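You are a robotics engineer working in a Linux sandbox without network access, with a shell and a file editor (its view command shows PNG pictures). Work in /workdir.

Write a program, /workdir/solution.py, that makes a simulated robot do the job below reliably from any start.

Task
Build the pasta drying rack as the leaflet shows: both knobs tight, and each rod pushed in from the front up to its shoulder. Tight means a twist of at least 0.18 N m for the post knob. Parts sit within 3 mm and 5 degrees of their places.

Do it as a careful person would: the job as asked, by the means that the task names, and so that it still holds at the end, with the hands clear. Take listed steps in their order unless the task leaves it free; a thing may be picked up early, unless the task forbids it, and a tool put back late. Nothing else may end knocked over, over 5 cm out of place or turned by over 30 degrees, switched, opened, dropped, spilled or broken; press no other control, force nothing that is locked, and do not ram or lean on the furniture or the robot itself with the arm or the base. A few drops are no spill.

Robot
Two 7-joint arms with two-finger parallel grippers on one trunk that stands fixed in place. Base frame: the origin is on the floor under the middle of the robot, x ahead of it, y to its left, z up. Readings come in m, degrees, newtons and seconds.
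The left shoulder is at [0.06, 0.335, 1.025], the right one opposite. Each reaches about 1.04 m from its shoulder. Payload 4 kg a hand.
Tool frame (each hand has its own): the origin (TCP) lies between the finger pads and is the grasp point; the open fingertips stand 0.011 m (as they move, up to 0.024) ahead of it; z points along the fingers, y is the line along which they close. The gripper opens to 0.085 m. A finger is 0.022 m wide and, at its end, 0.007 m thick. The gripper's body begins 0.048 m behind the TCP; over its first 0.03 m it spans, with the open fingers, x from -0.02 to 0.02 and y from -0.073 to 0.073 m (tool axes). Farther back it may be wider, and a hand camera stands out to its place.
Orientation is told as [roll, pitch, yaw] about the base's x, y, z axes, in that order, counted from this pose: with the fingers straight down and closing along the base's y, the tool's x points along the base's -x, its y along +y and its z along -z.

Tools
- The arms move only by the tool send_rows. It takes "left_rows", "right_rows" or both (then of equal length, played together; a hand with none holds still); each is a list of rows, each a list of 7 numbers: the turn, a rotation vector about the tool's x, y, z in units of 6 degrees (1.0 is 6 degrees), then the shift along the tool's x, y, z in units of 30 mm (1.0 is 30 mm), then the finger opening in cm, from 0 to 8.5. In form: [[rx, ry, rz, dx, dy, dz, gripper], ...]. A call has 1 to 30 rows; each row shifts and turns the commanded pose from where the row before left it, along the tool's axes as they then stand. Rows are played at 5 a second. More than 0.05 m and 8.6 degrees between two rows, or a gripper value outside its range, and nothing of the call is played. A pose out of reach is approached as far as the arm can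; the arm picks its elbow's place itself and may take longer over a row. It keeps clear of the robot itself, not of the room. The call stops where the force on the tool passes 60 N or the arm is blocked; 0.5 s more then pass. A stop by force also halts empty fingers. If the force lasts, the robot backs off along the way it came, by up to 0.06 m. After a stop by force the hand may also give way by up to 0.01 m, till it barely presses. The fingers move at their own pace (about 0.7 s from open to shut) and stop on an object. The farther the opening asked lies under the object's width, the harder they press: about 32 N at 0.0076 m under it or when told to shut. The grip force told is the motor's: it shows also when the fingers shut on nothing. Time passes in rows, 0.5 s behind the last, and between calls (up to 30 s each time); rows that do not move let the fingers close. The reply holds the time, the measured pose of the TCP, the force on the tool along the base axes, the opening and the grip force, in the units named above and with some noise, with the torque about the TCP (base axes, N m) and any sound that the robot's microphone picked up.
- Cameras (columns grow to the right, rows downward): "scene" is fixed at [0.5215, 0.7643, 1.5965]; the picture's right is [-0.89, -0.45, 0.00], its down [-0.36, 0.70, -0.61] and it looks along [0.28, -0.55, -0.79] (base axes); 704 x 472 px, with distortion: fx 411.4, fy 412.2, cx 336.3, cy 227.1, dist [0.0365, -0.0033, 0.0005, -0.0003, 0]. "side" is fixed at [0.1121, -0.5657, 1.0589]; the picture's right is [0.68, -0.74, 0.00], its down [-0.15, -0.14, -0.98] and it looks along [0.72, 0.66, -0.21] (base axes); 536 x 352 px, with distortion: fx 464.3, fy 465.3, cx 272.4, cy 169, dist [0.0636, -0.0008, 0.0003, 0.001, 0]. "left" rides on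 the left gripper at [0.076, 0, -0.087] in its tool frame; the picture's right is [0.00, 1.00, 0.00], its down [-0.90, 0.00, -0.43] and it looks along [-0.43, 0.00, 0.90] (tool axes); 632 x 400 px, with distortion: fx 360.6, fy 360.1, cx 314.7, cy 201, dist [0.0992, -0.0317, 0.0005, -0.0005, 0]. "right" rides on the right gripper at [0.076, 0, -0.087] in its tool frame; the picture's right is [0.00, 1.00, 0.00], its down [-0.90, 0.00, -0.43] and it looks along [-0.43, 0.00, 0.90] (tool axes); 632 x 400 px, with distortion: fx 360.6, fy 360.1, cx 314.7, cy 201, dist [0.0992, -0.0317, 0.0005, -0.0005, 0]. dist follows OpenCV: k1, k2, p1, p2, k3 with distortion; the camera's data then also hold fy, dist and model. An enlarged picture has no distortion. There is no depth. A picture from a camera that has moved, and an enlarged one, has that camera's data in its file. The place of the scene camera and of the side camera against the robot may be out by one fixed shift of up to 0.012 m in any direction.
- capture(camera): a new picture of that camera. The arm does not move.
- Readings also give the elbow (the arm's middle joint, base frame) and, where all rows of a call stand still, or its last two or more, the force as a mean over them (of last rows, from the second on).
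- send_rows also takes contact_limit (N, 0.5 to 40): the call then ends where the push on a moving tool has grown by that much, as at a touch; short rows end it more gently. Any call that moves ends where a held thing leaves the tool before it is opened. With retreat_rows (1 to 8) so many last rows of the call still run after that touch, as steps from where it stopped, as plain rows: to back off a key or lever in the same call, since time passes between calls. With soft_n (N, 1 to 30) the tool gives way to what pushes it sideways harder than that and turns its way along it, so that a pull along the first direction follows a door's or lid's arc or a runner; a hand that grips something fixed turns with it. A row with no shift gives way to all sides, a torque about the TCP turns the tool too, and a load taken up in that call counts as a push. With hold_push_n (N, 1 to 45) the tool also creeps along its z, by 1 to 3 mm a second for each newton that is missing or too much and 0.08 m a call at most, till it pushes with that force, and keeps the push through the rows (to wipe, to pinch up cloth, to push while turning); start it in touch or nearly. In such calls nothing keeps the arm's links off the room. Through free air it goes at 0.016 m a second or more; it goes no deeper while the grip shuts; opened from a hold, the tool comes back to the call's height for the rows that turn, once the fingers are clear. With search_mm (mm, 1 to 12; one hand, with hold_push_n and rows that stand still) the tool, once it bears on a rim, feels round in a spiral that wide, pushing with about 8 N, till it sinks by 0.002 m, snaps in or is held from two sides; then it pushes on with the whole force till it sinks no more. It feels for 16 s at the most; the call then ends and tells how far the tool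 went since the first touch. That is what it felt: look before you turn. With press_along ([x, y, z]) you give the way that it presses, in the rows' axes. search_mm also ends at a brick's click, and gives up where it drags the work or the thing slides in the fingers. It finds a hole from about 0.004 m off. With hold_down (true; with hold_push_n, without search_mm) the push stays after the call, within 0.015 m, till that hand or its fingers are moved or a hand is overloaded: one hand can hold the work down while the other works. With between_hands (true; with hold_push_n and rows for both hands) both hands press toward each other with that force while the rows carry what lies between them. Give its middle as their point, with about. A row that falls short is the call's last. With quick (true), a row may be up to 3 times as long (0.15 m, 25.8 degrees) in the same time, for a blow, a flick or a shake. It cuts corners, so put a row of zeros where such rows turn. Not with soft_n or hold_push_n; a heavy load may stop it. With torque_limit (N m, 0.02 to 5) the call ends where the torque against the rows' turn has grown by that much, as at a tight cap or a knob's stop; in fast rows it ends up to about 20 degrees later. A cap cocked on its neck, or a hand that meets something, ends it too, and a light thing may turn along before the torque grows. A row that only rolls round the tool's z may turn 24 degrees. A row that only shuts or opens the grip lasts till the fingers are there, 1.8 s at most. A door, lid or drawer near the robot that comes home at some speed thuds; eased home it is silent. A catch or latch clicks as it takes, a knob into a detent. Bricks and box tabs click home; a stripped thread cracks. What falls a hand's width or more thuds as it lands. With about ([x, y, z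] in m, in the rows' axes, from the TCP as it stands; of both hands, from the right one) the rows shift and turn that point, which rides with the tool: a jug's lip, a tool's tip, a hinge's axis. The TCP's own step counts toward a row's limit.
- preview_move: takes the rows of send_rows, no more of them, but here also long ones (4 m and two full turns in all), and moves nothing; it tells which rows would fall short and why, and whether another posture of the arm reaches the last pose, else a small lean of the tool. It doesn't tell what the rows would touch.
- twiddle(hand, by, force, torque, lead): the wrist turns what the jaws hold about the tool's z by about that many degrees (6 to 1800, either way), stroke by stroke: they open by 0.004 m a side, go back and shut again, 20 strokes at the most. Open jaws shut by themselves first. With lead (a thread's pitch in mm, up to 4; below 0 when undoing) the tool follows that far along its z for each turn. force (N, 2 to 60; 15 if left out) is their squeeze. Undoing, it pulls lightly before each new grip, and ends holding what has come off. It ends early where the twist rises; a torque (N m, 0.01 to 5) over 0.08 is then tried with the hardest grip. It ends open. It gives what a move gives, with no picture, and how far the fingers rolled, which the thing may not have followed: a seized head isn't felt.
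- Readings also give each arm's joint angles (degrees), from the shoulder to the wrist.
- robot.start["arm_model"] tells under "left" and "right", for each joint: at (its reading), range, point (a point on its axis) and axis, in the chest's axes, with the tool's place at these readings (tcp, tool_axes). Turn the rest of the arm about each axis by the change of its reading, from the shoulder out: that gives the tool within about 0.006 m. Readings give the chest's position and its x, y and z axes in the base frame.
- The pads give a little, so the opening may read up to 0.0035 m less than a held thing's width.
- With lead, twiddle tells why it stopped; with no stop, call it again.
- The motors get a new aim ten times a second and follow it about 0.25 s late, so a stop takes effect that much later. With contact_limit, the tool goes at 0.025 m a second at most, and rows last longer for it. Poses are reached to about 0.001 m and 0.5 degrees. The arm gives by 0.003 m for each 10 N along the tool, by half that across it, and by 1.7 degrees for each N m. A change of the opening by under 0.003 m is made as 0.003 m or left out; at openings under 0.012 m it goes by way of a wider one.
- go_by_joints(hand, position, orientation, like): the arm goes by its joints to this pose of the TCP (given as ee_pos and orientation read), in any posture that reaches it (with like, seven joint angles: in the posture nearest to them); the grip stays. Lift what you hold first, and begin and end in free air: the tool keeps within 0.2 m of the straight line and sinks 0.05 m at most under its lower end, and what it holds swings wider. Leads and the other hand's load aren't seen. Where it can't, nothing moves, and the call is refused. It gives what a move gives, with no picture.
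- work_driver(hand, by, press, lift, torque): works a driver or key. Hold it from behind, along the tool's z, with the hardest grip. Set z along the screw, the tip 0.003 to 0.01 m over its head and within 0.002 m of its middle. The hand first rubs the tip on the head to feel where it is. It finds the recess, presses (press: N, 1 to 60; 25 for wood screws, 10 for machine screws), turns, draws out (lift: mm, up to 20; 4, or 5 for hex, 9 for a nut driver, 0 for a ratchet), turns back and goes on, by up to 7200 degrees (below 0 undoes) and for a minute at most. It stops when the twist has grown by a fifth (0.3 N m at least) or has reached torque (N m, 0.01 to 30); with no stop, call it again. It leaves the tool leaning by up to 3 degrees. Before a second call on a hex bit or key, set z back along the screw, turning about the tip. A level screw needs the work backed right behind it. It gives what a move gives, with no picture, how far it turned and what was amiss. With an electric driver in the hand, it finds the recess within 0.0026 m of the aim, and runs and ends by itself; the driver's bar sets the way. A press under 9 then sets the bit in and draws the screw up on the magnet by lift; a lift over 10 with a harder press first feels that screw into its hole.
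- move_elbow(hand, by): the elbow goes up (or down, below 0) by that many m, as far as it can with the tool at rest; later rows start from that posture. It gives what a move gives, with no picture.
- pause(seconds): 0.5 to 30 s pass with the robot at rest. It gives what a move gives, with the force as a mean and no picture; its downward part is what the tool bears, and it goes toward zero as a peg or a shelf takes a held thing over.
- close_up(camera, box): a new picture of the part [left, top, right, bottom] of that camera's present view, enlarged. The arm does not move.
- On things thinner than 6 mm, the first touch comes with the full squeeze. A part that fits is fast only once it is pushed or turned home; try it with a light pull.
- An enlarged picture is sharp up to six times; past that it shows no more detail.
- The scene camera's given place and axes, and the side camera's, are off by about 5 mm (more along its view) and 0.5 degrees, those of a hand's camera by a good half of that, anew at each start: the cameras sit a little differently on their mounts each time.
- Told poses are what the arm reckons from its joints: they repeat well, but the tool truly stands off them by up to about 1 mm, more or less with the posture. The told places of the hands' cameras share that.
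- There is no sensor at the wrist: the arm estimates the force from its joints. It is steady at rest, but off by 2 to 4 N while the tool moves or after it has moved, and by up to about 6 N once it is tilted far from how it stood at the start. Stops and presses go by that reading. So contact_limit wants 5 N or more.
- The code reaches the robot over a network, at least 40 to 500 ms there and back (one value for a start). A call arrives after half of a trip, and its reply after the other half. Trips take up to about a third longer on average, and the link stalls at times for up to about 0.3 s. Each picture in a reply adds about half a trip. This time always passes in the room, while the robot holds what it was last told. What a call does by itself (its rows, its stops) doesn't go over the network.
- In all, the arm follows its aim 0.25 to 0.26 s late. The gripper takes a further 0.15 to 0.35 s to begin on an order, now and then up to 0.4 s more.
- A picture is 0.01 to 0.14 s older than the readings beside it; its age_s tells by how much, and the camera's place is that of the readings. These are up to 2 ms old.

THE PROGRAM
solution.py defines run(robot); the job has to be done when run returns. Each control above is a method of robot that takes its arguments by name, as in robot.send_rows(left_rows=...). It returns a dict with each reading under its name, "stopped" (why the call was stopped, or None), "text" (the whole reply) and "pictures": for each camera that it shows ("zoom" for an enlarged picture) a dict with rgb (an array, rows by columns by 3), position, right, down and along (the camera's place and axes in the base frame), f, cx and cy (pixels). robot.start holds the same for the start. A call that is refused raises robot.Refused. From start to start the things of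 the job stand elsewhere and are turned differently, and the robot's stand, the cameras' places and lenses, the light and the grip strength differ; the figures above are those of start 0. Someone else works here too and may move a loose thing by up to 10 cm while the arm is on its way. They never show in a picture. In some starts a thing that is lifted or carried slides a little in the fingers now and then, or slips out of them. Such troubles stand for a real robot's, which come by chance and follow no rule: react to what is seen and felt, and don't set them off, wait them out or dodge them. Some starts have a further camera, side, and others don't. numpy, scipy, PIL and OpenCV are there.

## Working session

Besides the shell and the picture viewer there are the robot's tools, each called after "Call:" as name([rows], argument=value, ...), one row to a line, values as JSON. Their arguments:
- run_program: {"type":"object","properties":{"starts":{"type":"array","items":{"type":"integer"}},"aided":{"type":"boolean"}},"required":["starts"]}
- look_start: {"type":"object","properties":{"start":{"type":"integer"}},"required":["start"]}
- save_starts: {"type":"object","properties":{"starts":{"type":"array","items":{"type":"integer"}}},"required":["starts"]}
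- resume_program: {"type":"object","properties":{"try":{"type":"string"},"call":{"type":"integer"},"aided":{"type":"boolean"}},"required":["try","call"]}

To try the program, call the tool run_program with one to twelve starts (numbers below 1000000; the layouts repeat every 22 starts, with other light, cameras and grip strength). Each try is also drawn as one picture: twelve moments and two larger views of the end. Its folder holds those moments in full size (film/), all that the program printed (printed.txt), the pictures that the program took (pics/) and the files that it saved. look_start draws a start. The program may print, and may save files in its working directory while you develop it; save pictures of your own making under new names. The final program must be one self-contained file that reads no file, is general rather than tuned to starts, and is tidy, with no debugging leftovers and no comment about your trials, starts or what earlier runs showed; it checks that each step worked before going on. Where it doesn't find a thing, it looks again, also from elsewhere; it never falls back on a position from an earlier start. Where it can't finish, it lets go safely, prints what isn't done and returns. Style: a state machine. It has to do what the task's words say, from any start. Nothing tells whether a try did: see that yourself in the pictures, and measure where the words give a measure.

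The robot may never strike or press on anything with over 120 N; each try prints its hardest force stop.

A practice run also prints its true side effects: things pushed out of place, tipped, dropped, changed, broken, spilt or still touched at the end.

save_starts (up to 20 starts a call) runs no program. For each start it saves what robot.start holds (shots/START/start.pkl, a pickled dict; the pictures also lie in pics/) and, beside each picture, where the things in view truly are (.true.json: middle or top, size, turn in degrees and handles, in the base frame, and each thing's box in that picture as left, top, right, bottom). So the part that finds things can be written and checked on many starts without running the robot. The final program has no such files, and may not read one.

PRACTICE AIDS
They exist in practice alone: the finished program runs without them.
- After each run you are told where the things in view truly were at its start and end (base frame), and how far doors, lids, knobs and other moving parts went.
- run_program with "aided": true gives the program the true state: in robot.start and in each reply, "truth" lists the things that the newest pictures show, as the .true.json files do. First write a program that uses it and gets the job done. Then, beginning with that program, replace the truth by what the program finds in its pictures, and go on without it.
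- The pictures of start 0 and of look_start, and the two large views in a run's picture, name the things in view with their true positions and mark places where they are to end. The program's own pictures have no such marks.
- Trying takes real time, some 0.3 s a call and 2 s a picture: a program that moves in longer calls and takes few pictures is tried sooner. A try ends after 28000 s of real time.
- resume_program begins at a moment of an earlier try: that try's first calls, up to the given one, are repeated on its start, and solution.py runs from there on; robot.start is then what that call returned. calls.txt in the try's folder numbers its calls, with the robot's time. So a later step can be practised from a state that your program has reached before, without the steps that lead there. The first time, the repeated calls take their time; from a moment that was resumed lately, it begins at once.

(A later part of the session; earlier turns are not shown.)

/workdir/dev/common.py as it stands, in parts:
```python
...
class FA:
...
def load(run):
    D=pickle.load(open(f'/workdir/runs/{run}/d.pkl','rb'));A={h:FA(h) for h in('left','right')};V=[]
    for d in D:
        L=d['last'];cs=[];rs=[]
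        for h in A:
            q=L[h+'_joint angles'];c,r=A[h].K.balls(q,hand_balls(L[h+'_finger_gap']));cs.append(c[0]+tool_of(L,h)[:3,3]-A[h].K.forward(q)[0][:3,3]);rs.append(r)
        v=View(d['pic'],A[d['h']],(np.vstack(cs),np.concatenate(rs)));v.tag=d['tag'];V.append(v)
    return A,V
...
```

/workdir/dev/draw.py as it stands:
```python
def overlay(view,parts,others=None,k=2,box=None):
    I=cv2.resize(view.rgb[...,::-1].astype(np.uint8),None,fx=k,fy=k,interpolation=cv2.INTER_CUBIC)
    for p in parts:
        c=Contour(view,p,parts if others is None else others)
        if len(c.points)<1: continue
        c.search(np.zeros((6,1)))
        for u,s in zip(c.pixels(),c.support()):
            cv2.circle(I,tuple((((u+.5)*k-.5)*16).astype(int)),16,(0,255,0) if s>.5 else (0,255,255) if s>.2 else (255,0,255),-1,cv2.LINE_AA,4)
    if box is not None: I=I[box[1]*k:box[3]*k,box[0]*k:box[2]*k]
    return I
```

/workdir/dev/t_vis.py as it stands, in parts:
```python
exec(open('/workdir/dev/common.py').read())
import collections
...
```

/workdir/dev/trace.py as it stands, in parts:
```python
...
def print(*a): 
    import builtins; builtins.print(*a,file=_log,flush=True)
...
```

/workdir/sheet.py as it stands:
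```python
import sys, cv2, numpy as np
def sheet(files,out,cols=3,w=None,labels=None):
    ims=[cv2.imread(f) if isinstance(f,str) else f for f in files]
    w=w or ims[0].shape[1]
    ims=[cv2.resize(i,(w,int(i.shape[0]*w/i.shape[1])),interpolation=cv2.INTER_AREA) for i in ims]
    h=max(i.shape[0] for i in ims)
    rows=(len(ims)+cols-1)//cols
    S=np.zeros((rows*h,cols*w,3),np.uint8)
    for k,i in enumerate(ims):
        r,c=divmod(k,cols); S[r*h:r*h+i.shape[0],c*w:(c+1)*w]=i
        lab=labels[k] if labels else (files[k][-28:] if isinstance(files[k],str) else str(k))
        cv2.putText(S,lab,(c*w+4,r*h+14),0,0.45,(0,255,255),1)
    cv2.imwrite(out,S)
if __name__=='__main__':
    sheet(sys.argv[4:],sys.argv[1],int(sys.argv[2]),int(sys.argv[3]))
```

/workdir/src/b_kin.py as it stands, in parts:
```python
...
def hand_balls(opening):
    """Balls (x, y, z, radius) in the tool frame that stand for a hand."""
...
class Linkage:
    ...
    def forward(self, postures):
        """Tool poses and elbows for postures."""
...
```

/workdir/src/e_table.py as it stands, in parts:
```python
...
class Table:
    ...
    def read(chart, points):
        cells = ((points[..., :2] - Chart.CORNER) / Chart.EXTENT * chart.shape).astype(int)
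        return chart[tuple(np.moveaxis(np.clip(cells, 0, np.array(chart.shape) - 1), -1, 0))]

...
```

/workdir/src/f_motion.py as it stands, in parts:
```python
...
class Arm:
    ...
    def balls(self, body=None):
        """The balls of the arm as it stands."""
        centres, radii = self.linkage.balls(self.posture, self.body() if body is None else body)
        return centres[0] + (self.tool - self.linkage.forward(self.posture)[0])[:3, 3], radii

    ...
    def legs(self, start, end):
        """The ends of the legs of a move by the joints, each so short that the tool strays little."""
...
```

```bash
cd /workdir; cat > brief.sh <<'E'
#!/bin/bash
# troubles and notable lines of a run
for r in "$@"; do echo "--- $r: $(grep '^\[' runs/$r/log.txt | tail -1)"; awk '/^\[/{st=$4" "$6} /^[a-zA-Z]/{print st, $0} /REFUSED|posture off|^    !/{print st, $0} /== (regrasp|turn_rack|square)/{print}' runs/$r/log.txt | cut -c1-150 | head -${N:-25}; done
E
chmod +x brief.sh; ./brief.sh 027_start8 027_start6 027_start2; grep 'twists\|home\|resists' runs/027_start6/log.txt | cut -c1-220; grep 'twists' runs/027_start8/log.txt | cut -c1-220
```

```text
--- 027_start8: [1274s cpu 121] #73 call 678 == finish left knob
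#14 109 beam: the beam is no longer where it was
#19 169 beam: the beam is not seen going in
#27 217     REFUSED gaps [316.5 319.8] 314 [-23.  19. -17.  81. -43.  37.  23.] [-25.  26. -37.  78. -77.   2.  22.]
#27 217 right knob: go_by_joints was refused: it found no way there; nothing moved
#29 222     REFUSED gaps [336.9 339.5] 333 [-23.  19. -17.  81. -42.  37.  23.] [-26.  30. -45.  76. -96. -16.  22.]
#29 222 right knob: go_by_joints was refused: it found no way there; nothing moved
#31 223     REFUSED gaps [336.9 339.5] 333 [-23.  19. -17.  81. -42.  37.  23.] [-26.  30. -45.  76. -96. -16.  22.]
#31 223 right knob: go_by_joints was refused: it found no way there; nothing moved
#32 224     REFUSED gaps [583.2 662.5] 583 [-24.  11.  -3.  84.  -5.  72.  23.] [-37.  72. -32.  71. -59.  88.  82.]
#45 422 left knob: there is no knob that the fingers get round
#47 444 left knob: there is no knob that the fingers get round
#49 462 left knob: there is no knob that the fingers get round
#51 480 left knob: there is no knob that the fingers get round
#53 498 left knob: there is no knob that the fingers get round
#55 516 left knob: there is no knob that the fingers get round
#57 534 left knob: there is no knob that the fingers get round
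#59 552 left knob: there is no knob that the fingers get round
#61 570 left knob: there is no knob that the fingers get round
#63 588 left knob: there is no knob that the fingers get round
#65 606 left knob: there is no knob that the fingers get round
#67 624 left knob: there is no knob that the fingers get round
#69 642 left knob: there is no knob that the fingers get round
#71 660 left knob: there is no knob that the fingers get round
#73 678 Not done: left knob, rod 1, rod 2, rod 3, rod 4, rod 5, rod 6.
--- 027_start6: [1883s cpu 113] #95 call 968 == finish 
#15 143 beam: the right arm finds no free way
#17 143 beam: the right arm finds no free way
#19 143 beam: the right arm finds no free way
#21 170 beam: the beam has slipped out of the right hand
#22 179     REFUSED gaps [582. 551.] 543 [-23.  10.  -1.  85.  -5.  72.  23.] [-19.  86. -39.  47. -63.  86. 124.]
#25 222     REFUSED gaps [170.6  72.5] 67 [ 61.  26. -20. 116. -94. -92.  40.] [ 15.  32. -19. 123. -15. -92.  17.]
#40 468     REFUSED gaps [562.9 541. ] 495 [-19.  24. -24.  99. -24.  61. 100.] [-15.  36. -51.  81. -65. -16.  15.]
#40 468 left knob: go_by_joints was refused: it found no way there; nothing moved
#42 472     REFUSED gaps [562.9 546.3] 498 [-19.  24. -24.  99. -24.  61. 100.] [-15.  36. -51.  80. -65. -16.  15.]
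#42 472 left knob: go_by_joints was refused: it found no way there; nothing moved
#44 473     REFUSED gaps [562.9 546.3] 498 [-19.  24. -24.  99. -24.  61. 100.] [-15.  36. -51.  80. -65. -16.  15.]
#44 473 left knob: go_by_joints was refused: it found no way there; nothing moved
#66 745     REFUSED gaps [91.7 83.8] 64 [ -6.  46. -29. 113.  51. -49.  -4.] [ 16.  60. -11. 121.  28. -93.  58.]
#72 790     REFUSED gaps [ 92.  255.3] 92 [ -5.  36. -18. 114.  62. -54. -22.] [ -10.   71.  -11.   53.   94.  -90. -106.]
#91 933     ! right send_rows ['stopped in row 8 (right hand): the force on the tool changed by as much as was asked; the commanded pose now l'] [-3.3
#95 968 The rack is built.
--- 027_start2: [391s cpu 51] #32 call 181 == regrasp beam
[196s cpu 36] #10 call 83 == regrasp left post
[303s cpu 40] #19 call 139 == regrasp beam
#19 139 beam: the right arm finds no free way
[321s cpu 42] #22 call 145 == regrasp beam
#22 145 beam: the right arm finds no free way
[323s cpu 43] #25 call 146 == regrasp beam
#25 146 beam: the right arm finds no free way
#26 147     ! left send_rows ['stopped in row 15 (left hand): the force on the tool changed by as much as was asked; the commanded pose now l'] [0.4, 
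[386s cpu 49] #29 call 178 == regrasp beam
#29 178 beam: the right arm finds no free way
[391s cpu 51] #32 call 181 == regrasp beam
#32 181 Traceback (most recent call last):
#32 181 AttributeError: 'Job' object has no attribute 'measure_load'
    home right post True [0.1 1.  0.6]
    home left post True [-0.2  2.1  0.4]
    home beam True [-0.9  1.6  0.6 -1.  -0.8]
    twists 6>10 -6>-11 13>4 11>0 27>-2 7>9 3>13 13>-3
    twists -8>-10 21>5 8>6 25>20 9>7 7>-7 2>4 20>28 17>6 1>16
    resists False
    resists False
    resists False
    resists False
    resists True
    resists True
    twists 2>-3 9>2 3>6 11>10 -1>-4 9>5 -5>3 4>3 45>4 23>5 12>1 31>6 2>-10 11>-7 10>-3 55>11 28>22 23>3 18>12
    home right knob True [-0.3  0.9  0.2]
    twists 5>-8 4>-7 -6>6 -3>-5 -10>-11 -4>-3 -5>-1 5>1
    twists 7>0 5>5 -13>-15 -5>-2 0>-7 0>-6 -1>-17 10>-4
    resists False
    resists False
    resists False
    resists True
    resists True
    twists 1>1 -10>-11 -3>-4 -9>-11 -4>2 4>2 -5>-10 -7>-9 42>-13 -20>-8 -9>-10 -6>-8 38>-2 5>-3 -5>-11 -8>-10
    home left knob True [-0.2  0.3  0.1]
    home rod 1 True [0.5 1.2 2.9]
    home rod 2 True [-0.2  1.3  2.2]
    home rod 3 True [1.6 0.6 2.9]
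    home rod 4 True [0.3 1.9 2.5]
    home rod 5 True [0.1 1.  2.7]
    home rod 6 True [0.4 1.1 2.7]
    home right post True [0.2 0.  0.5]
    home left post True [0.2 1.5 0.2]
    home beam True [ 0.2  1.   0.1  0.4 -0.1]
    home right knob True [-0.4  0.8  0.2]
    home left knob True [-0.6  0.8  0.1]
    home rod 1 True [0.8 1.  3. ]
    home rod 2 True [0.5 0.9 2.6]
    home rod 3 True [1.6 0.7 2.8]
    home rod 4 True [0.5 0.9 2.5]
    home rod 5 True [0.6 0.7 2.8]
    home rod 6 True [0.5 0.8 2.7]
    twists -19>-43 -11>-18 -17>2 -10>-12 -22>-32 -14>-20
    twists -16>-39 -15>-18 -15>-27 -21>-15 -25>-16 -28>-17 -32>-30 -18>-15
    twists -12>-22 -23>-23 -38>-40 -36>-30 -8>-9 -6>-30 -13>-28 3>-42 -35>-42 -5>-13 -10>-19 -1>-22 -8>-22 -18>-25 -13>-21
```

```bash
cd /workdir && cat > dev/t4.py <<'E'
exec(open('/workdir/dev/common.py').read())
R=[]
for d in sys.argv[1:]:
    f=open(d+'/legs.pkl','rb')
    while True:
        try:R.append(pickle.load(f))
        except EOFError:break
K={h:FA(h).K for h in('left','right')};seen=set()
def feat(r):
    L=np.linspace(r['a'],r['b'],21);T,E=K[r['h']].forward(L);P=T[:,:3,3];W=P-K[r['h']].lengths[2]*T[:,:3,2]
    c,ra=K[r['h']].balls(L,hand_balls(r['ga']));low=(c[...,2]-ra).min(1)
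    return f"{r['h']} {np.round(r['a'])}>{np.round(r['b'])} tcp {P[0].round(2)}>{P[-1].round(2)} w {W[-1].round(2)} e {E[-1].round(2)} stray {norm(P-np.linspace(P[0],P[-1],21),axis=1).max():.2f} sink {P[[0,-1],2].min()-P[:,2].min():.2f} low {low.min():.2f} g {r['g'].min():.3f}"
for r in R:
    k=tuple(np.round(np.array(r['b'])/10))
    if not r['ok'] and r['g'].min()>0 and k not in seen: seen.add(k);print(feat(r).replace('. ',' ').replace('  ',' '))
print(len(R),'crossing ok',sum(r['ok'] and r['a'][5]*r['b'][5]<0 for r in R),'near0',sorted(round(r['b'][5]) for r in R if r['ok'] and abs(r['b'][5])<20))
for h in K:
    T,E=K[h].forward(np.array([r['b'] for r in R if r['ok'] and r['h']==h]));W=T[:,:3,3]-K[h].lengths[2]*T[:,:3,2]
    print(h,'tcp',T[:,:3,3].min(0),T[:,:3,3].max(0),'elbow',E.min(0),E.max(0),'wrist',W.min(0),W.max(0))
print(K['left'].limits,K['right'].limits, sorted(round(abs(r['b'][5])) for r in R if r['ok'])[-12:])
E
python3 dev/t4.py runs/026_start8 runs/027_start*
```

```text
left [ 40 54 -12 121 -16 -90 10.]>[ 71 67  0 74 -79 -90 88.] tcp [ 0.57 -0.09 0.98]>[ 0.56 -0.16 0.99] w [ 0.25 -0.22 0.95] e [ 0.19 -0.03 1.19] stray 0.05 sink 0.00 low 0.89 g 0.028
left [ 50 43 -14 132 -29 -93 11.]>[ 70 58  8 91 -74 -92 63.] tcp [ 0.48 -0.09 1.04]>[ 0.57 -0.08 1.07] w [ 0.28 -0.13 0.98] e [0.18 0  1.25] stray 0.03 sink 0.00 low 0.93 g 0.036
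left [ 50 43 -14 132 -29 -93 11.]>[ 74 78 10 59 -84 -92 42.] tcp [ 0.48 -0.09 1.04]>[ 0.56 -0.18 0.97] w [ 0.28 -0.25 0.88] e [ 0.17 -0.06 1.11] stray 0.06 sink 0.00 low 0.83 g 0.034
right [ 50 55 -10 112 -40 -88 15.]>[ 68 66 -0 78 -77 -88 85.] tcp [0.58 0.1 0.98]>[0.58 0.14 0.98] w [0.27 0.19 0.95] e [0.2 0.02 1.2 ] stray 0.02 sink 0.00 low 0.89 g 0.054
right [ -6 27 -22 115 75 -36 -38.]>[-13 75 -28 117 65 -85 20.] tcp [ 0.57 -0.02 1.03]>[ 0.56 -0.03 0.94] w [ 0.41 -0.28 0.85] e [ 0.45 -0.43 1.13] stray 0.04 sink 0.00 low 0.80 g 0.048
right [-23 10 -1 85 -5 72 23.]>[-19 86 -39 47 -63 86 124.] tcp [ 0.5 -0.48 1.11]>[ 0.72 -0.11 0.97] w [ 0.72 -0.4  0.89] e [ 0.46 -0.47 1.05] stray 0.10 sink 0.00 low 0.83 g 0.543
left [ 61 26 -20 116 -94 -92 40.]>[ 15 32 -19 123 -15 -92 17.] tcp [0.44 0.05 1.12]>[0.65 0.12 1.23] w [0.37 0.16 1.1 ] e [0.28 0.28 1.38] stray 0.05 sink 0.00 low 1.05 g 0.067
left [-19 24 -24 99 -24 61 100.]>[-15 36 -51 81 -65 -16 15.] tcp [0.49 0.2 0.98]>[0.82 0.11 1.22] w [0.54 0.21 1.29] e [0.3 0.4 1.37] stray 0.09 sink 0.00 low 0.96 g 0.495
left [-19 24 -24 99 -24 61 100.]>[-15 36 -51 80 -65 -16 15.] tcp [0.49 0.2 0.98]>[0.83 0.11 1.22] w [0.55 0.22 1.29] e [0.3 0.4 1.36] stray 0.09 sink 0.00 low 0.96 g 0.498
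right [ -6 46 -29 113 51 -49 -4.]>[ 16 60 -11 121 28 -93 58.] tcp [0.61 0.03 1 ]>[0.59 0.05 0.96] w [ 0.39 -0.18 0.92] e [ 0.41 -0.23 1.23] stray 0.01 sink 0.00 low 0.87 g 0.064
right [ -5 36 -18 114 62 -54 -22.]>[ -10  71 -11  53  94 -90 -106.] tcp [ 0.61 -0.02 1.05]>[ 0.74 -0.1  1.03] w [ 0.71 -0.4  0.99] e [ 0.45 -0.4  1.16] stray 0.07 sink 0.00 low 0.93 g 0.092
right [-23 19 -17 81 -43 37 23.]>[-25 26 -37 78 -77  2 22.] tcp [ 0.73 -0.31 1.22]>[ 0.83 -0.29 1.3 ] w [ 0.53 -0.36 1.35] e [ 0.22 -0.41 1.4 ] stray 0.03 sink 0.00 low 1.19 g 0.314
right [-23 19 -17 81 -42 37 23.]>[-26 30 -45 76 -96 -16 22.] tcp [ 0.73 -0.31 1.22]>[ 0.84 -0.32 1.27] w [ 0.54 -0.33 1.34] e [ 0.25 -0.43 1.39] stray 0.07 sink 0.00 low 1.19 g 0.333
right [-24 11 -3 84 -5 72 23.]>[-37 72 -32 71 -59 88 82.] tcp [ 0.5 -0.48 1.11]>[ 0.64 -0.25 0.99] w [ 0.61 -0.56 0.95] e [ 0.38 -0.58 1.16] stray 0.09 sink 0.01 low 0.89 g 0.583
920 crossing ok 89 near0 [-20, -17, -14, -13, -13, -13, -13, -12, -12, -11, -11, -11, -10, -10, -10, -10, -10, -10, -10, -9, -8, -8, -7, -6, -5, -5, -4, -4, -4, -4, -3, -3, -3, -2, -1, -1, -1, 0, 0, 1, 2, 2, 3, 3, 4, 5, 5, 5, 5, 7, 7, 7, 7, 8, 9, 9, 11, 12, 12, 13, 13, 14, 14, 15, 16, 16, 16, 16, 17, 18, 18, 19, 20]
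left tcp [ 0.41 -0.23  0.82] [0.88 0.62 1.41] elbow [ 0.07 -0.03  1.04] [0.45 0.6  1.45] wrist [ 0.15 -0.28  0.89] [0.74 0.66 1.57]
right tcp [ 0.37 -0.56  0.81] [0.79 0.36 1.33] elbow [ 0.06 -0.58  1.07] [0.47 0.05 1.44] wrist [ 0.15 -0.59  0.86] [0.73 0.31 1.54]
[[-175. -126. -175.    2. -175. -117. -175.]
 [ 175.  126.  175.  145.  175.  117.  175.]] [[-175. -126. -175.    2. -175. -117. -175.]
 [ 175.  126.  175.  145.  175.  117.  175.]] [93, 93, 93, 93, 94, 94, 94, 94, 95, 95, 95, 100]
```

View /workdir/runs/027_start6/film.png

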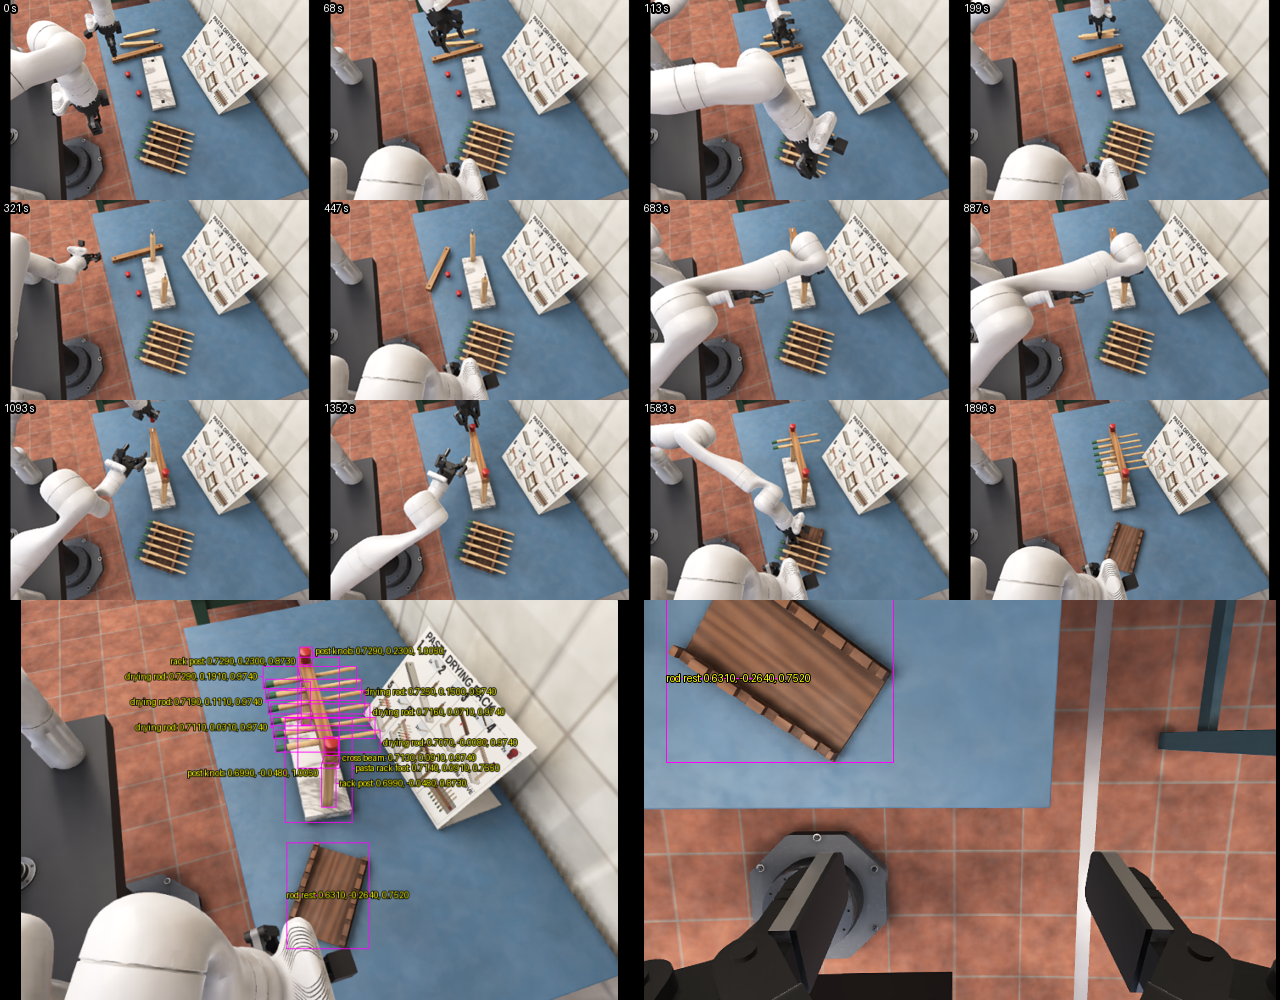

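```bash
cd /workdir && wc -l src/*.py && cat build.sh && cat src/a_base.py src/b_kin.py
```

```text
   84 src/a_base.py
  105 src/b_kin.py
  185 src/c_shapes.py
  285 src/d_vision.py
  140 src/e_table.py
  302 src/f_motion.py
  203 src/g_seats.py
  464 src/h_job.py
 1768 total
#!/bin/bash
# build.sh [dev]
cd /workdir
python3 - "$@" <<'P'
import glob,sys
parts=[open(f).read().rstrip('\n') for f in sorted(glob.glob('src/[a-z]_*.py'))]
if 'dev' in sys.argv: parts+=[open(f).read() for f in ('dev/draw.py','dev/trace.py')]
open('solution.py','w').write('\n\n\n'.join(parts)+'\n')
P
python3 -c "compile(open('solution.py').read(),'s','exec')" && wc -l solution.py
"""Builds the pasta drying rack as its leaflet shows: posts, beam, knobs, rods.

Things are found in the pictures of the two hand cameras, by colour and outline.
One hand carries a part to its place, the other one watches, and the part goes in
once the pictures show it in line. The state machine is the class Job at the end.
"""
import heapq
import itertools
from collections import Counter, namedtuple

import cv2
import numpy as np
from numpy.linalg import inv, norm
from scipy import ndimage
from scipy.linalg import block_diag
from scipy.spatial.transform import Rotation

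MM = 0.001
X, Y, Z = np.eye(3)


class Trouble(Exception):
    """A step did not go as it should have."""


class NoWay(Trouble):
    """A move cannot be made."""


# ---------------------------------------------------------------- poses (4 x 4 matrices)

def pose(position=(0, 0, 0), axes=np.eye(3)):
    result = np.eye(4)
    result[:3, :3], result[:3, 3] = axes, position
    return result


def turn(axis, degrees, about=(0, 0, 0)):
    axes = Rotation.from_rotvec(np.multiply(axis, degrees), degrees=True).as_matrix()
    return pose(about - axes @ about, axes)


def small_move(six):
    """The pose for a shift and a rotation vector."""
    return pose(six[:3], Rotation.from_rotvec(six[3:]).as_matrix())


def carry(frame, points):
    return np.asarray(points) @ frame[:3, :3].T + frame[:3, 3]


def unit(vectors):
    return vectors / np.maximum(norm(vectors, axis=-1, keepdims=True), 1e-12)


def dot(a, b):
    return np.sum(a * b, axis=-1)


def difference(new, old):
    """Shift and rotation vector, along the base axes, that lead from one pose to another."""
    return np.r_[new[:3, 3] - old[:3, 3], Rotation.from_matrix(new[:3, :3] @ old[:3, :3].T).as_rotvec()]


def moved(frame, six):
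    """The inverse of difference."""
    return pose(frame[:3, 3] + six[:3], Rotation.from_rotvec(six[3:]).as_matrix() @ frame[:3, :3])


def apart(a, b):
    """Distance and angle in degrees between two poses."""
    six = difference(a, b)
    return norm(six[:3]), np.degrees(norm(six[3:]))


def leaning(position, heading, lean):
    """A tool pose, camera on top, whose fingers lean out of the vertical toward a heading."""
    return pose(position) @ turn(Z, heading) @ turn(Y, -lean) @ turn(X, 180)


def spiral(count, spacing):
    """Level offsets that spread evenly from the middle outward."""
    steps = np.arange(count)
    return spacing * np.sqrt(steps)[:, None] * np.c_[np.cos(2.4 * steps), np.sin(2.4 * steps), 0 * steps]
# ---------------------------------------------------------------- the shape of an arm

WIDE_OPEN = 85 * MM
PAD = 12 * MM * Z                               # about where the pads bear on a thing, in the tool frame
CAMERA = pose((76 * MM, 0, -87 * MM)) @ turn(Y, -25.5) @ turn(Z, 90)


def fingertip(opening):
    """How far the fingertips stand ahead of the grasp point."""
    return np.interp(opening / MM, (0, 20, 40, 60, 85), (24, 23.7, 22, 18.5, 11)) * MM


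def hand_balls(opening):
    """Balls (x, y, z, radius) in the tool frame that stand for a hand."""
    half, tip = opening / MM / 2, fingertip(opening) / MM
    finger = [(x, half + y, tip - back, 0) for x in (-11, 0, 11) for back in (0, 9, 19, 28, 38)
              for y in (0, 13 if back else 8)]
    finger += [(0, half + 10, tip - 50, 13), (0, half + 22, tip - 52, 13)]
    finger += [(0, y, z, 20) for y in (14, 42 + half / 3) for z in (-64, -84)] + [(56, 22, -153, 30)]
    trunk = [(0, 0, -108, 38), (0, 0, -140, 40), (-40, 0, -102, 24), (82, 0, -100, 22), (55, 0, -108, 18),
             (0, 0, -180, 40), (0, 0, -220, 40), (0, 0, -260, 44), (0, 0, -310, 56)]
    return np.vstack([finger, np.multiply(finger, (1, -1, 1, 1)), trunk]) * MM


def rotations(axis, radians):
    """Many rotations about the y axis (1) or the z axis (2)."""
    i, j = (axis + 1) % 3, (axis + 2) % 3
    result = np.zeros(np.shape(radians) + (3, 3))
    result[..., axis, axis] = 1
    result[..., i, i] = result[..., j, j] = np.cos(radians)
    result[..., j, i] = np.sin(radians)
    result[..., i, j] = -result[..., j, i]
    return result


class Linkage:
    """An arm taken as a ball shoulder, an elbow and a ball wrist. A posture is seven joint angles."""

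    SWIVELS = np.radians(np.arange(-40, 81, 10))

    def __init__(self, model, chest):
        points = carry(chest, model["point"] + [model["tcp"]])
        self.shoulder = points[1]
        self.lengths = norm(np.diff(points[1::2], axis=0), axis=1)
        self.side = np.sign(self.shoulder[1])
        self.signs = np.array([-self.side, 1, self.side, 1, self.side, 1, self.side])
        self.limits = np.array(model["range"]).T

    def forward(self, postures):
        """Tool poses and elbows for postures."""
        angles = np.radians(np.asarray(postures) * self.signs)
        axes, points = np.eye(3), [self.shoulder]
        for k, length in enumerate(self.lengths):
            axes = axes @ rotations(2, angles[..., 2 * k]) @ rotations(1, angles[..., 2 * k + 1])
            points.append(points[-1] + length * axes[..., 2])
        tools = np.zeros(angles.shape[:-1] + (4, 4))
        tools[..., :3, :3] = axes @ rotations(2, angles[..., 6] + np.pi)
        tools[..., :3, 3], tools[..., 3, 3] = points[-1], 1
        return tools, points[1]

    def postures(self, tools):
        """For each tool pose one posture per elbow swivel and wrist flip; out of reach, the elbow is straight."""
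        tools = np.asarray(tools)[..., None, :, :]
        upper, fore, hand = self.lengths
        wrist = tools[..., :3, 3] - hand * tools[..., :3, 2] - self.shoulder
        span = np.clip(norm(wrist, axis=-1), 0.15, upper + fore - 1e-9)
        bend = np.arccos((span ** 2 - upper ** 2 - fore ** 2) / (2 * upper * fore))
        spread = np.arctan2(fore * np.sin(bend), upper + fore * np.cos(bend))[..., None]
        line = unit(wrist)
        above = unit(Z - line[..., 2:] * line)
        swivel = self.SWIVELS[:, None]
        elbow = np.cos(spread) * line + np.sin(spread) * (
            np.cos(swivel) * above + np.sin(swivel) * self.side * np.cross(above, line))
        a1, a2 = np.arctan2(elbow[..., 1], elbow[..., 0]), np.arccos(elbow[..., 2])
        axes = rotations(2, a1) @ rotations(1, a2)
        a3 = np.arctan2(dot(axes[..., 1], line), dot(axes[..., 0], line))
        a4 = np.broadcast_to(bend, a3.shape)
        rest = np.swapaxes(axes @ rotations(2, a3) @ rotations(1, a4), -1, -2) @ tools[..., :3, :3]
        a6 = np.arccos(np.clip(rest[..., 2, 2], -1, 1))
        flips = [np.stack([a1, a2, a3, a4, np.arctan2(s * rest[..., 1, 2], s * rest[..., 0, 2]), s * a6,
                           np.arctan2(-s * rest[..., 2, 1], s * rest[..., 2, 0])], axis=-1) for s in (1, -1)]
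        return np.degrees(np.concatenate(flips, axis=-2)) * self.signs

    def strain(self, postures):
        """How awkward postures are: about 0 at ease, infinite at a joint's end or at full stretch."""
        room = np.minimum(postures - self.limits[0], self.limits[1] - postures)
        room[..., 3] = np.minimum(room[..., 3], (postures[..., 3] - 12) * 0.8)
        tight = np.sum(np.clip(1 - room / 28, 0, 1) ** 2, axis=-1) * 3
        twisted = np.sum(((postures[..., 0::2] + (0, 10, 0, 0)) / (150, 110, 200, 300)) ** 2, axis=-1)
        straight_wrist = np.clip(1 - np.abs(postures[..., 5]) / 25, 0, 1) * 0.4
        return np.where(room.min(axis=-1) > 6, tight + twisted + straight_wrist, np.inf)

    def follow(self, paths):
        """Postures at the poses of each path, and the strain of following it with one swivel and flip."""
        postures = self.postures(paths)
        leaps = np.abs(np.diff(postures, axis=-3)).max(axis=(-1, -3), initial=0)
        return postures, np.where(leaps < 50, self.strain(postures).max(axis=-2) + (leaps / 70) ** 2, np.inf)

    def balls(self, postures, in_tool):
        """The given balls of the tool frame and those of the links, in the base frame, for each posture."""
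        tools, elbows = self.forward(np.atleast_2d(postures))
        wrists = tools[:, :3, 3] - self.lengths[2] * tools[:, :3, 2]
        links = [elbows + share * (wrists - elbows) for share in (0, 0.2, 0.4, 0.6, 0.8)]
        centres = in_tool[:, :3] @ np.swapaxes(tools[:, :3, :3], 1, 2) + tools[:, None, :3, 3]
        return np.concatenate([centres, np.stack(links, axis=1)], axis=1), np.r_[in_tool[:, 3], 0.07, [0.055] * 4]
```

```bash
cd /workdir && cat src/c_shapes.py
```

```text
# ---------------------------------------------------------------- the parts (sizes in mm)

class Solid:
    """A convex piece of a part: a cross-section drawn along z, scaled at each level."""

    def __init__(self, colour, section, levels, centre=(0, 0), bevel=0.0):
        rings = np.array([np.c_[section * scale + centre, np.full(len(section), z)] for z, scale in levels]) * MM
        following = np.roll(rings, -1, axis=1)
        sides = unit(np.cross(following[:-1] - rings[:-1], rings[1:] - rings[:-1]))
        cap = np.broadcast_to(Z, sides[:1].shape)
        faces = np.concatenate([-cap, sides, cap])
        edges = np.concatenate([np.stack(group, axis=2).reshape(-1, 4, 3) for group in (
            (rings, following, faces[:-1], faces[1:]), (rings[:-1], rings[1:], sides, np.roll(sides, 1, axis=1)))])
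        counts = np.ceil(norm(edges[:, 1] - edges[:, 0], axis=1) / (4 * MM)).astype(int)
        shares = np.concatenate([(np.arange(n) + 0.5) / n for n in counts])[:, None]
        edges = np.repeat(edges, counts, axis=0)
        self.colour, self.bevel, self.corners = colour, bevel * MM, rings.reshape(-1, 3)
        self.edge_points = edges[:, 0] + shares * (edges[:, 1] - edges[:, 0])
        self.edge_ways, self.edge_faces = unit(edges[:, 1] - edges[:, 0]), edges[:, 2:]
        self.normals = np.vstack([sides.reshape(-1, 3), Z, -Z])
        self.offsets = (self.normals @ self.corners.T).max(axis=1)
        self.half = np.ptp(self.corners, axis=0) / 2
        self.middle = self.corners.min(axis=0) + self.half
        self.roundness = self.half[0] if len(section) > 4 else 0.0

    def outline(self, eye):
        """Points of the outline seen from eye, with its direction and its outward normal there.

        A flat face shows no colour of its own at a glancing angle, so its far edge is left out.
        """
        sight = unit(self.edge_points - eye)
        facing = -dot(self.edge_faces, sight[:, None])
        on = np.prod(facing, axis=1) < 0
        if not self.roundness:
            on &= (facing.max(axis=1) > 0.24) | (facing.max(axis=1) < 0.015)
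        corner = self.edge_faces[on].sum(axis=1)
        outward = unit(np.cross(self.edge_ways[on], sight[on]))
        outward *= np.sign(dot(outward, corner))[:, None]
        return self.edge_points[on] + self.bevel * (outward - corner), self.edge_ways[on], outward

    def entry(self, eye, points):
        """Where the rays from eye enter the solid, as a share of the way to the points; infinite for a miss."""
        result = np.full(len(points), np.inf)
        rays = points - eye
        close = norm(np.cross(unit(rays), self.middle - eye), axis=1) < norm(self.half)
        rates = rays[close] @ self.normals.T + 1e-12
        shares = (self.offsets - self.normals @ eye) / rates
        first, last = np.where(rates < 0, shares, 0).max(axis=1), np.where(rates > 0, shares, np.inf).min(axis=1)
        result[close] = np.where(first < last, first, np.inf)
        return result


class Hole:
    """The rim of a round or square hole in a face."""

    colour = "hole"

    def __init__(self, middle, face, size, square=False):
        across = np.roll(face, 1)
        angles = (np.arange(16) // 4 * 4 if square else np.arange(16))[:, None] * np.pi / 8
        self.face = face
        self.outward = np.cos(angles) * across + np.sin(angles) * np.cross(face, across)
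        self.ways = np.cross(face, self.outward)
        along = (np.arange(16) % 4 - 1.5)[:, None] * 0.4 * square
        self.points = (middle + size / 2 * (self.outward + along * self.ways)) * MM

    def outline(self, eye):
        on = unit(eye - self.points) @ self.face > 0.4
        return self.points[on], self.ways[on], self.outward[on]


def block(colour, x, y, low, high, **more):
    return Solid(colour, np.array([(x, y), (-x, y), (-x, -y), (x, -y)]) / 2, [(low, 1), (high, 1)], **more)


def turned(colour, *levels):
    """A round solid from pairs of z and diameter."""
    angles = np.arange(24) * np.pi / 12
    return Solid(colour, np.c_[np.cos(angles), np.sin(angles)] / 2, levels)


# tool is the tool's pose in the part's frame; a grasp that is not final only serves to move the part.
Grasp = namedtuple("Grasp", "tool width opening cost final")


def grasp_across(width, gape, at, slant, bite, cost=0.0, spin=0, flipped=False, final=True):
    """A grasp across a part's z axis. The fingers slant toward +z and reach bite beyond the axis."""
    depth = fingertip(width * MM) - (bite - 11 * abs(np.sin(np.radians(slant)))) / np.cos(np.radians(slant)) * MM
    tool = turn(Z, spin) @ pose(at * MM * Z) @ turn(Y, slant - 90) @ pose(-depth * Z) @ turn(Z, 180 * flipped)
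    return Grasp(tool, width * MM, (width + gape) * MM, cost, final)


class Shape:
    """A kind of part. Its stances are the poses in which it can lie on a level top."""

    def __init__(self, name, count, solids, stances, symmetries, holes=(), grasps=()):
        self.name, self.count, self.solids, self.holes, self.grasps = name, count, solids, list(holes), grasps
        self.symmetries = np.array(symmetries)
        self.corners = np.vstack([solid.corners for solid in solids])
        self.middle = (self.corners.min(axis=0) + self.corners.max(axis=0)) / 2
        self.stances = []
        for stance in stances:
            stance = stance @ pose(-self.middle)
            self.stances.append(pose(-carry(stance, self.corners)[:, 2].min() * Z) @ stance)
        self.balls = np.array([np.r_[solid.middle + share * (solid.half[2] - solid.half[0] / 2) * Z, solid.half[0]]
                               for solid in solids for share in np.linspace(-1, 1, int(solid.half[2] / 0.01) + 2)])

    def lies(self):
        """The poses that are hard to tell apart from above."""
        return [turn(Z, heading) @ stance for stance in self.stances
                for heading in (range(0, 360, 30) if self is KNOB and abs(stance[2, 2]) < 0.5
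                                else (0, 180) if self is POST else (0,))]


def spins(count):
    return [turn(Z, 360 * k / count) for k in range(count)]


UPRIGHT = np.eye(4)
LYING = turn(Y, 90) @ turn(Z, 180)
POST_SPOTS = (140, -140)
ROD_SPOTS = (100, 60, 20, -20, -60, -100)
TENON, POST_HEIGHT, STUD, BEAM_HEIGHT, BEAM_WIDTH, KNOB_HEAD, ROD_THIN, ROD_THICK = 22, 190, 39, 28, 30, 25.5, 135, 95
THREAD_LEAD = 1.25 * MM

FOOT = Shape("foot", 1, [block("marble", 120, 340, -30, 0)], [UPRIGHT], spins(2),
             holes=[Hole(y * Y, Z, 17, square=True) for y in POST_SPOTS])
REST = Shape("rod rest", 1,
             [block("walnut", 140, 210, 0, 10)] + [block("walnut", 12, 210, 10, 25, centre=(x, 0)) for x in (60, -60)],
             [UPRIGHT], spins(2))
POST = Shape("post", 2,
             [block("beech", 24, 24, 0, POST_HEIGHT, bevel=0.8), block("beech", 16, 16, -TENON, 0),
              turned("steel", (POST_HEIGHT, 8), (POST_HEIGHT + STUD, 8))],
             [LYING], spins(4),
             grasps=[grasp_across(24, gape, at, slant, 9, abs(at - 105) / 100 + abs(slant + 20) / 50 + 4 / gape)
                     for gape in (16, 8) for at in (75, 105, 135) for slant in (-35, -20, -10, 0, 25)])
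BEAM = Shape("beam", 1, [block("oak", BEAM_HEIGHT, BEAM_WIDTH, -160, 160)],
             [LYING, LYING @ turn(Z, 90)], [UPRIGHT] + [turn(axis, 180) for axis in (X, Y, Z)],
             holes=[Hole(s * BEAM_HEIGHT / 2 * X + z * Z, s * X, 9.4) for s in (1, -1) for z in POST_SPOTS]
             + [Hole(s * BEAM_WIDTH / 2 * Y + z * Z, s * Y, 10.4) for s in (1, -1) for z in ROD_SPOTS],
             grasps=[grasp_across(width, 16, at, slant, 11, abs(at) / 50 + abs(slant) / 100, spin)
                     for width, spin in ((BEAM_WIDTH, 0), (BEAM_HEIGHT, 90))
                     for at in (0, -55, 55) for slant in (-45, -25, 0, 25, 45)])
KNOB = Shape("knob", 2,
             [turned("red", (15.7, 21.7), (21, 30), (30, 30), (35, 17)), turned("red", (0, 21.7), (15.7, 21.7))],
             [UPRIGHT, LYING, turn(X, 180)], spins(24),
             grasps=[grasp_across(29.3, gape, KNOB_HEAD, slant, bite, abs(slant + 35) / 50 + 4 / gape + 8 / bite)
                     for gape in (18, 9) for slant in (-60, -45, -35, -27, 0, 45) for bite in (19, 12)])
ROD = Shape("rod", 6,
            [turned("beech", (0, 10), (ROD_THIN - 10, 10), (ROD_THIN, 6)), turned("beech", (-70, 14), (0, 14)),
             turned("green", (-ROD_THICK, 14), (-70, 14))],
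            [LYING], spins(24),
            grasps=[grasp_across(14, gape, at, slant, bite, abs(at + 22) / 80 + abs(slant - 15) / 60 + 3 / gape
                                 + 4 / bite + flipped / 4, flipped=flipped)
                    for gape in (13, 7) for at in (-22, -70) for slant in (-20, 0, 20, 40) for bite in (10, 5)
                    for flipped in (False, True)]
            + [grasp_across(10, 9, at, slant, 5, 2 + at / 100, flipped=flipped, final=False)
               for at in (20, 50, 80, 110) for slant in (-20, 0, 20) for flipped in (False, True)])
SHAPES = (FOOT, REST, BEAM, POST, KNOB, ROD)


class Part:
    """One thing of the job, and where it is believed to be."""

    def __init__(self, shape, frame):
        self.shape, self.pose = shape, frame
        self.fitted = False

    @property
    def middle(self):
        return carry(self.pose, self.shape.middle)

    def like(self, other):
        """Of the poses that look the same as the present one, that nearest to another pose."""
        return min(self.pose @ self.shape.symmetries, key=lambda frame: norm(frame - other))

    def distance(self, points):
        """How far points are from the part; 0 or less inside it."""
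        local = carry(inv(self.pose), points)
        result = np.inf
        for solid in self.shape.solids:
            beyond = np.abs(local - solid.middle) - solid.half
            sideways = norm(np.maximum(beyond[..., :2] + solid.roundness, 0), axis=-1) - solid.roundness
            result = np.minimum(result, np.hypot(np.maximum(sideways, 0), np.maximum(beyond[..., 2], 0)))
        return result
```

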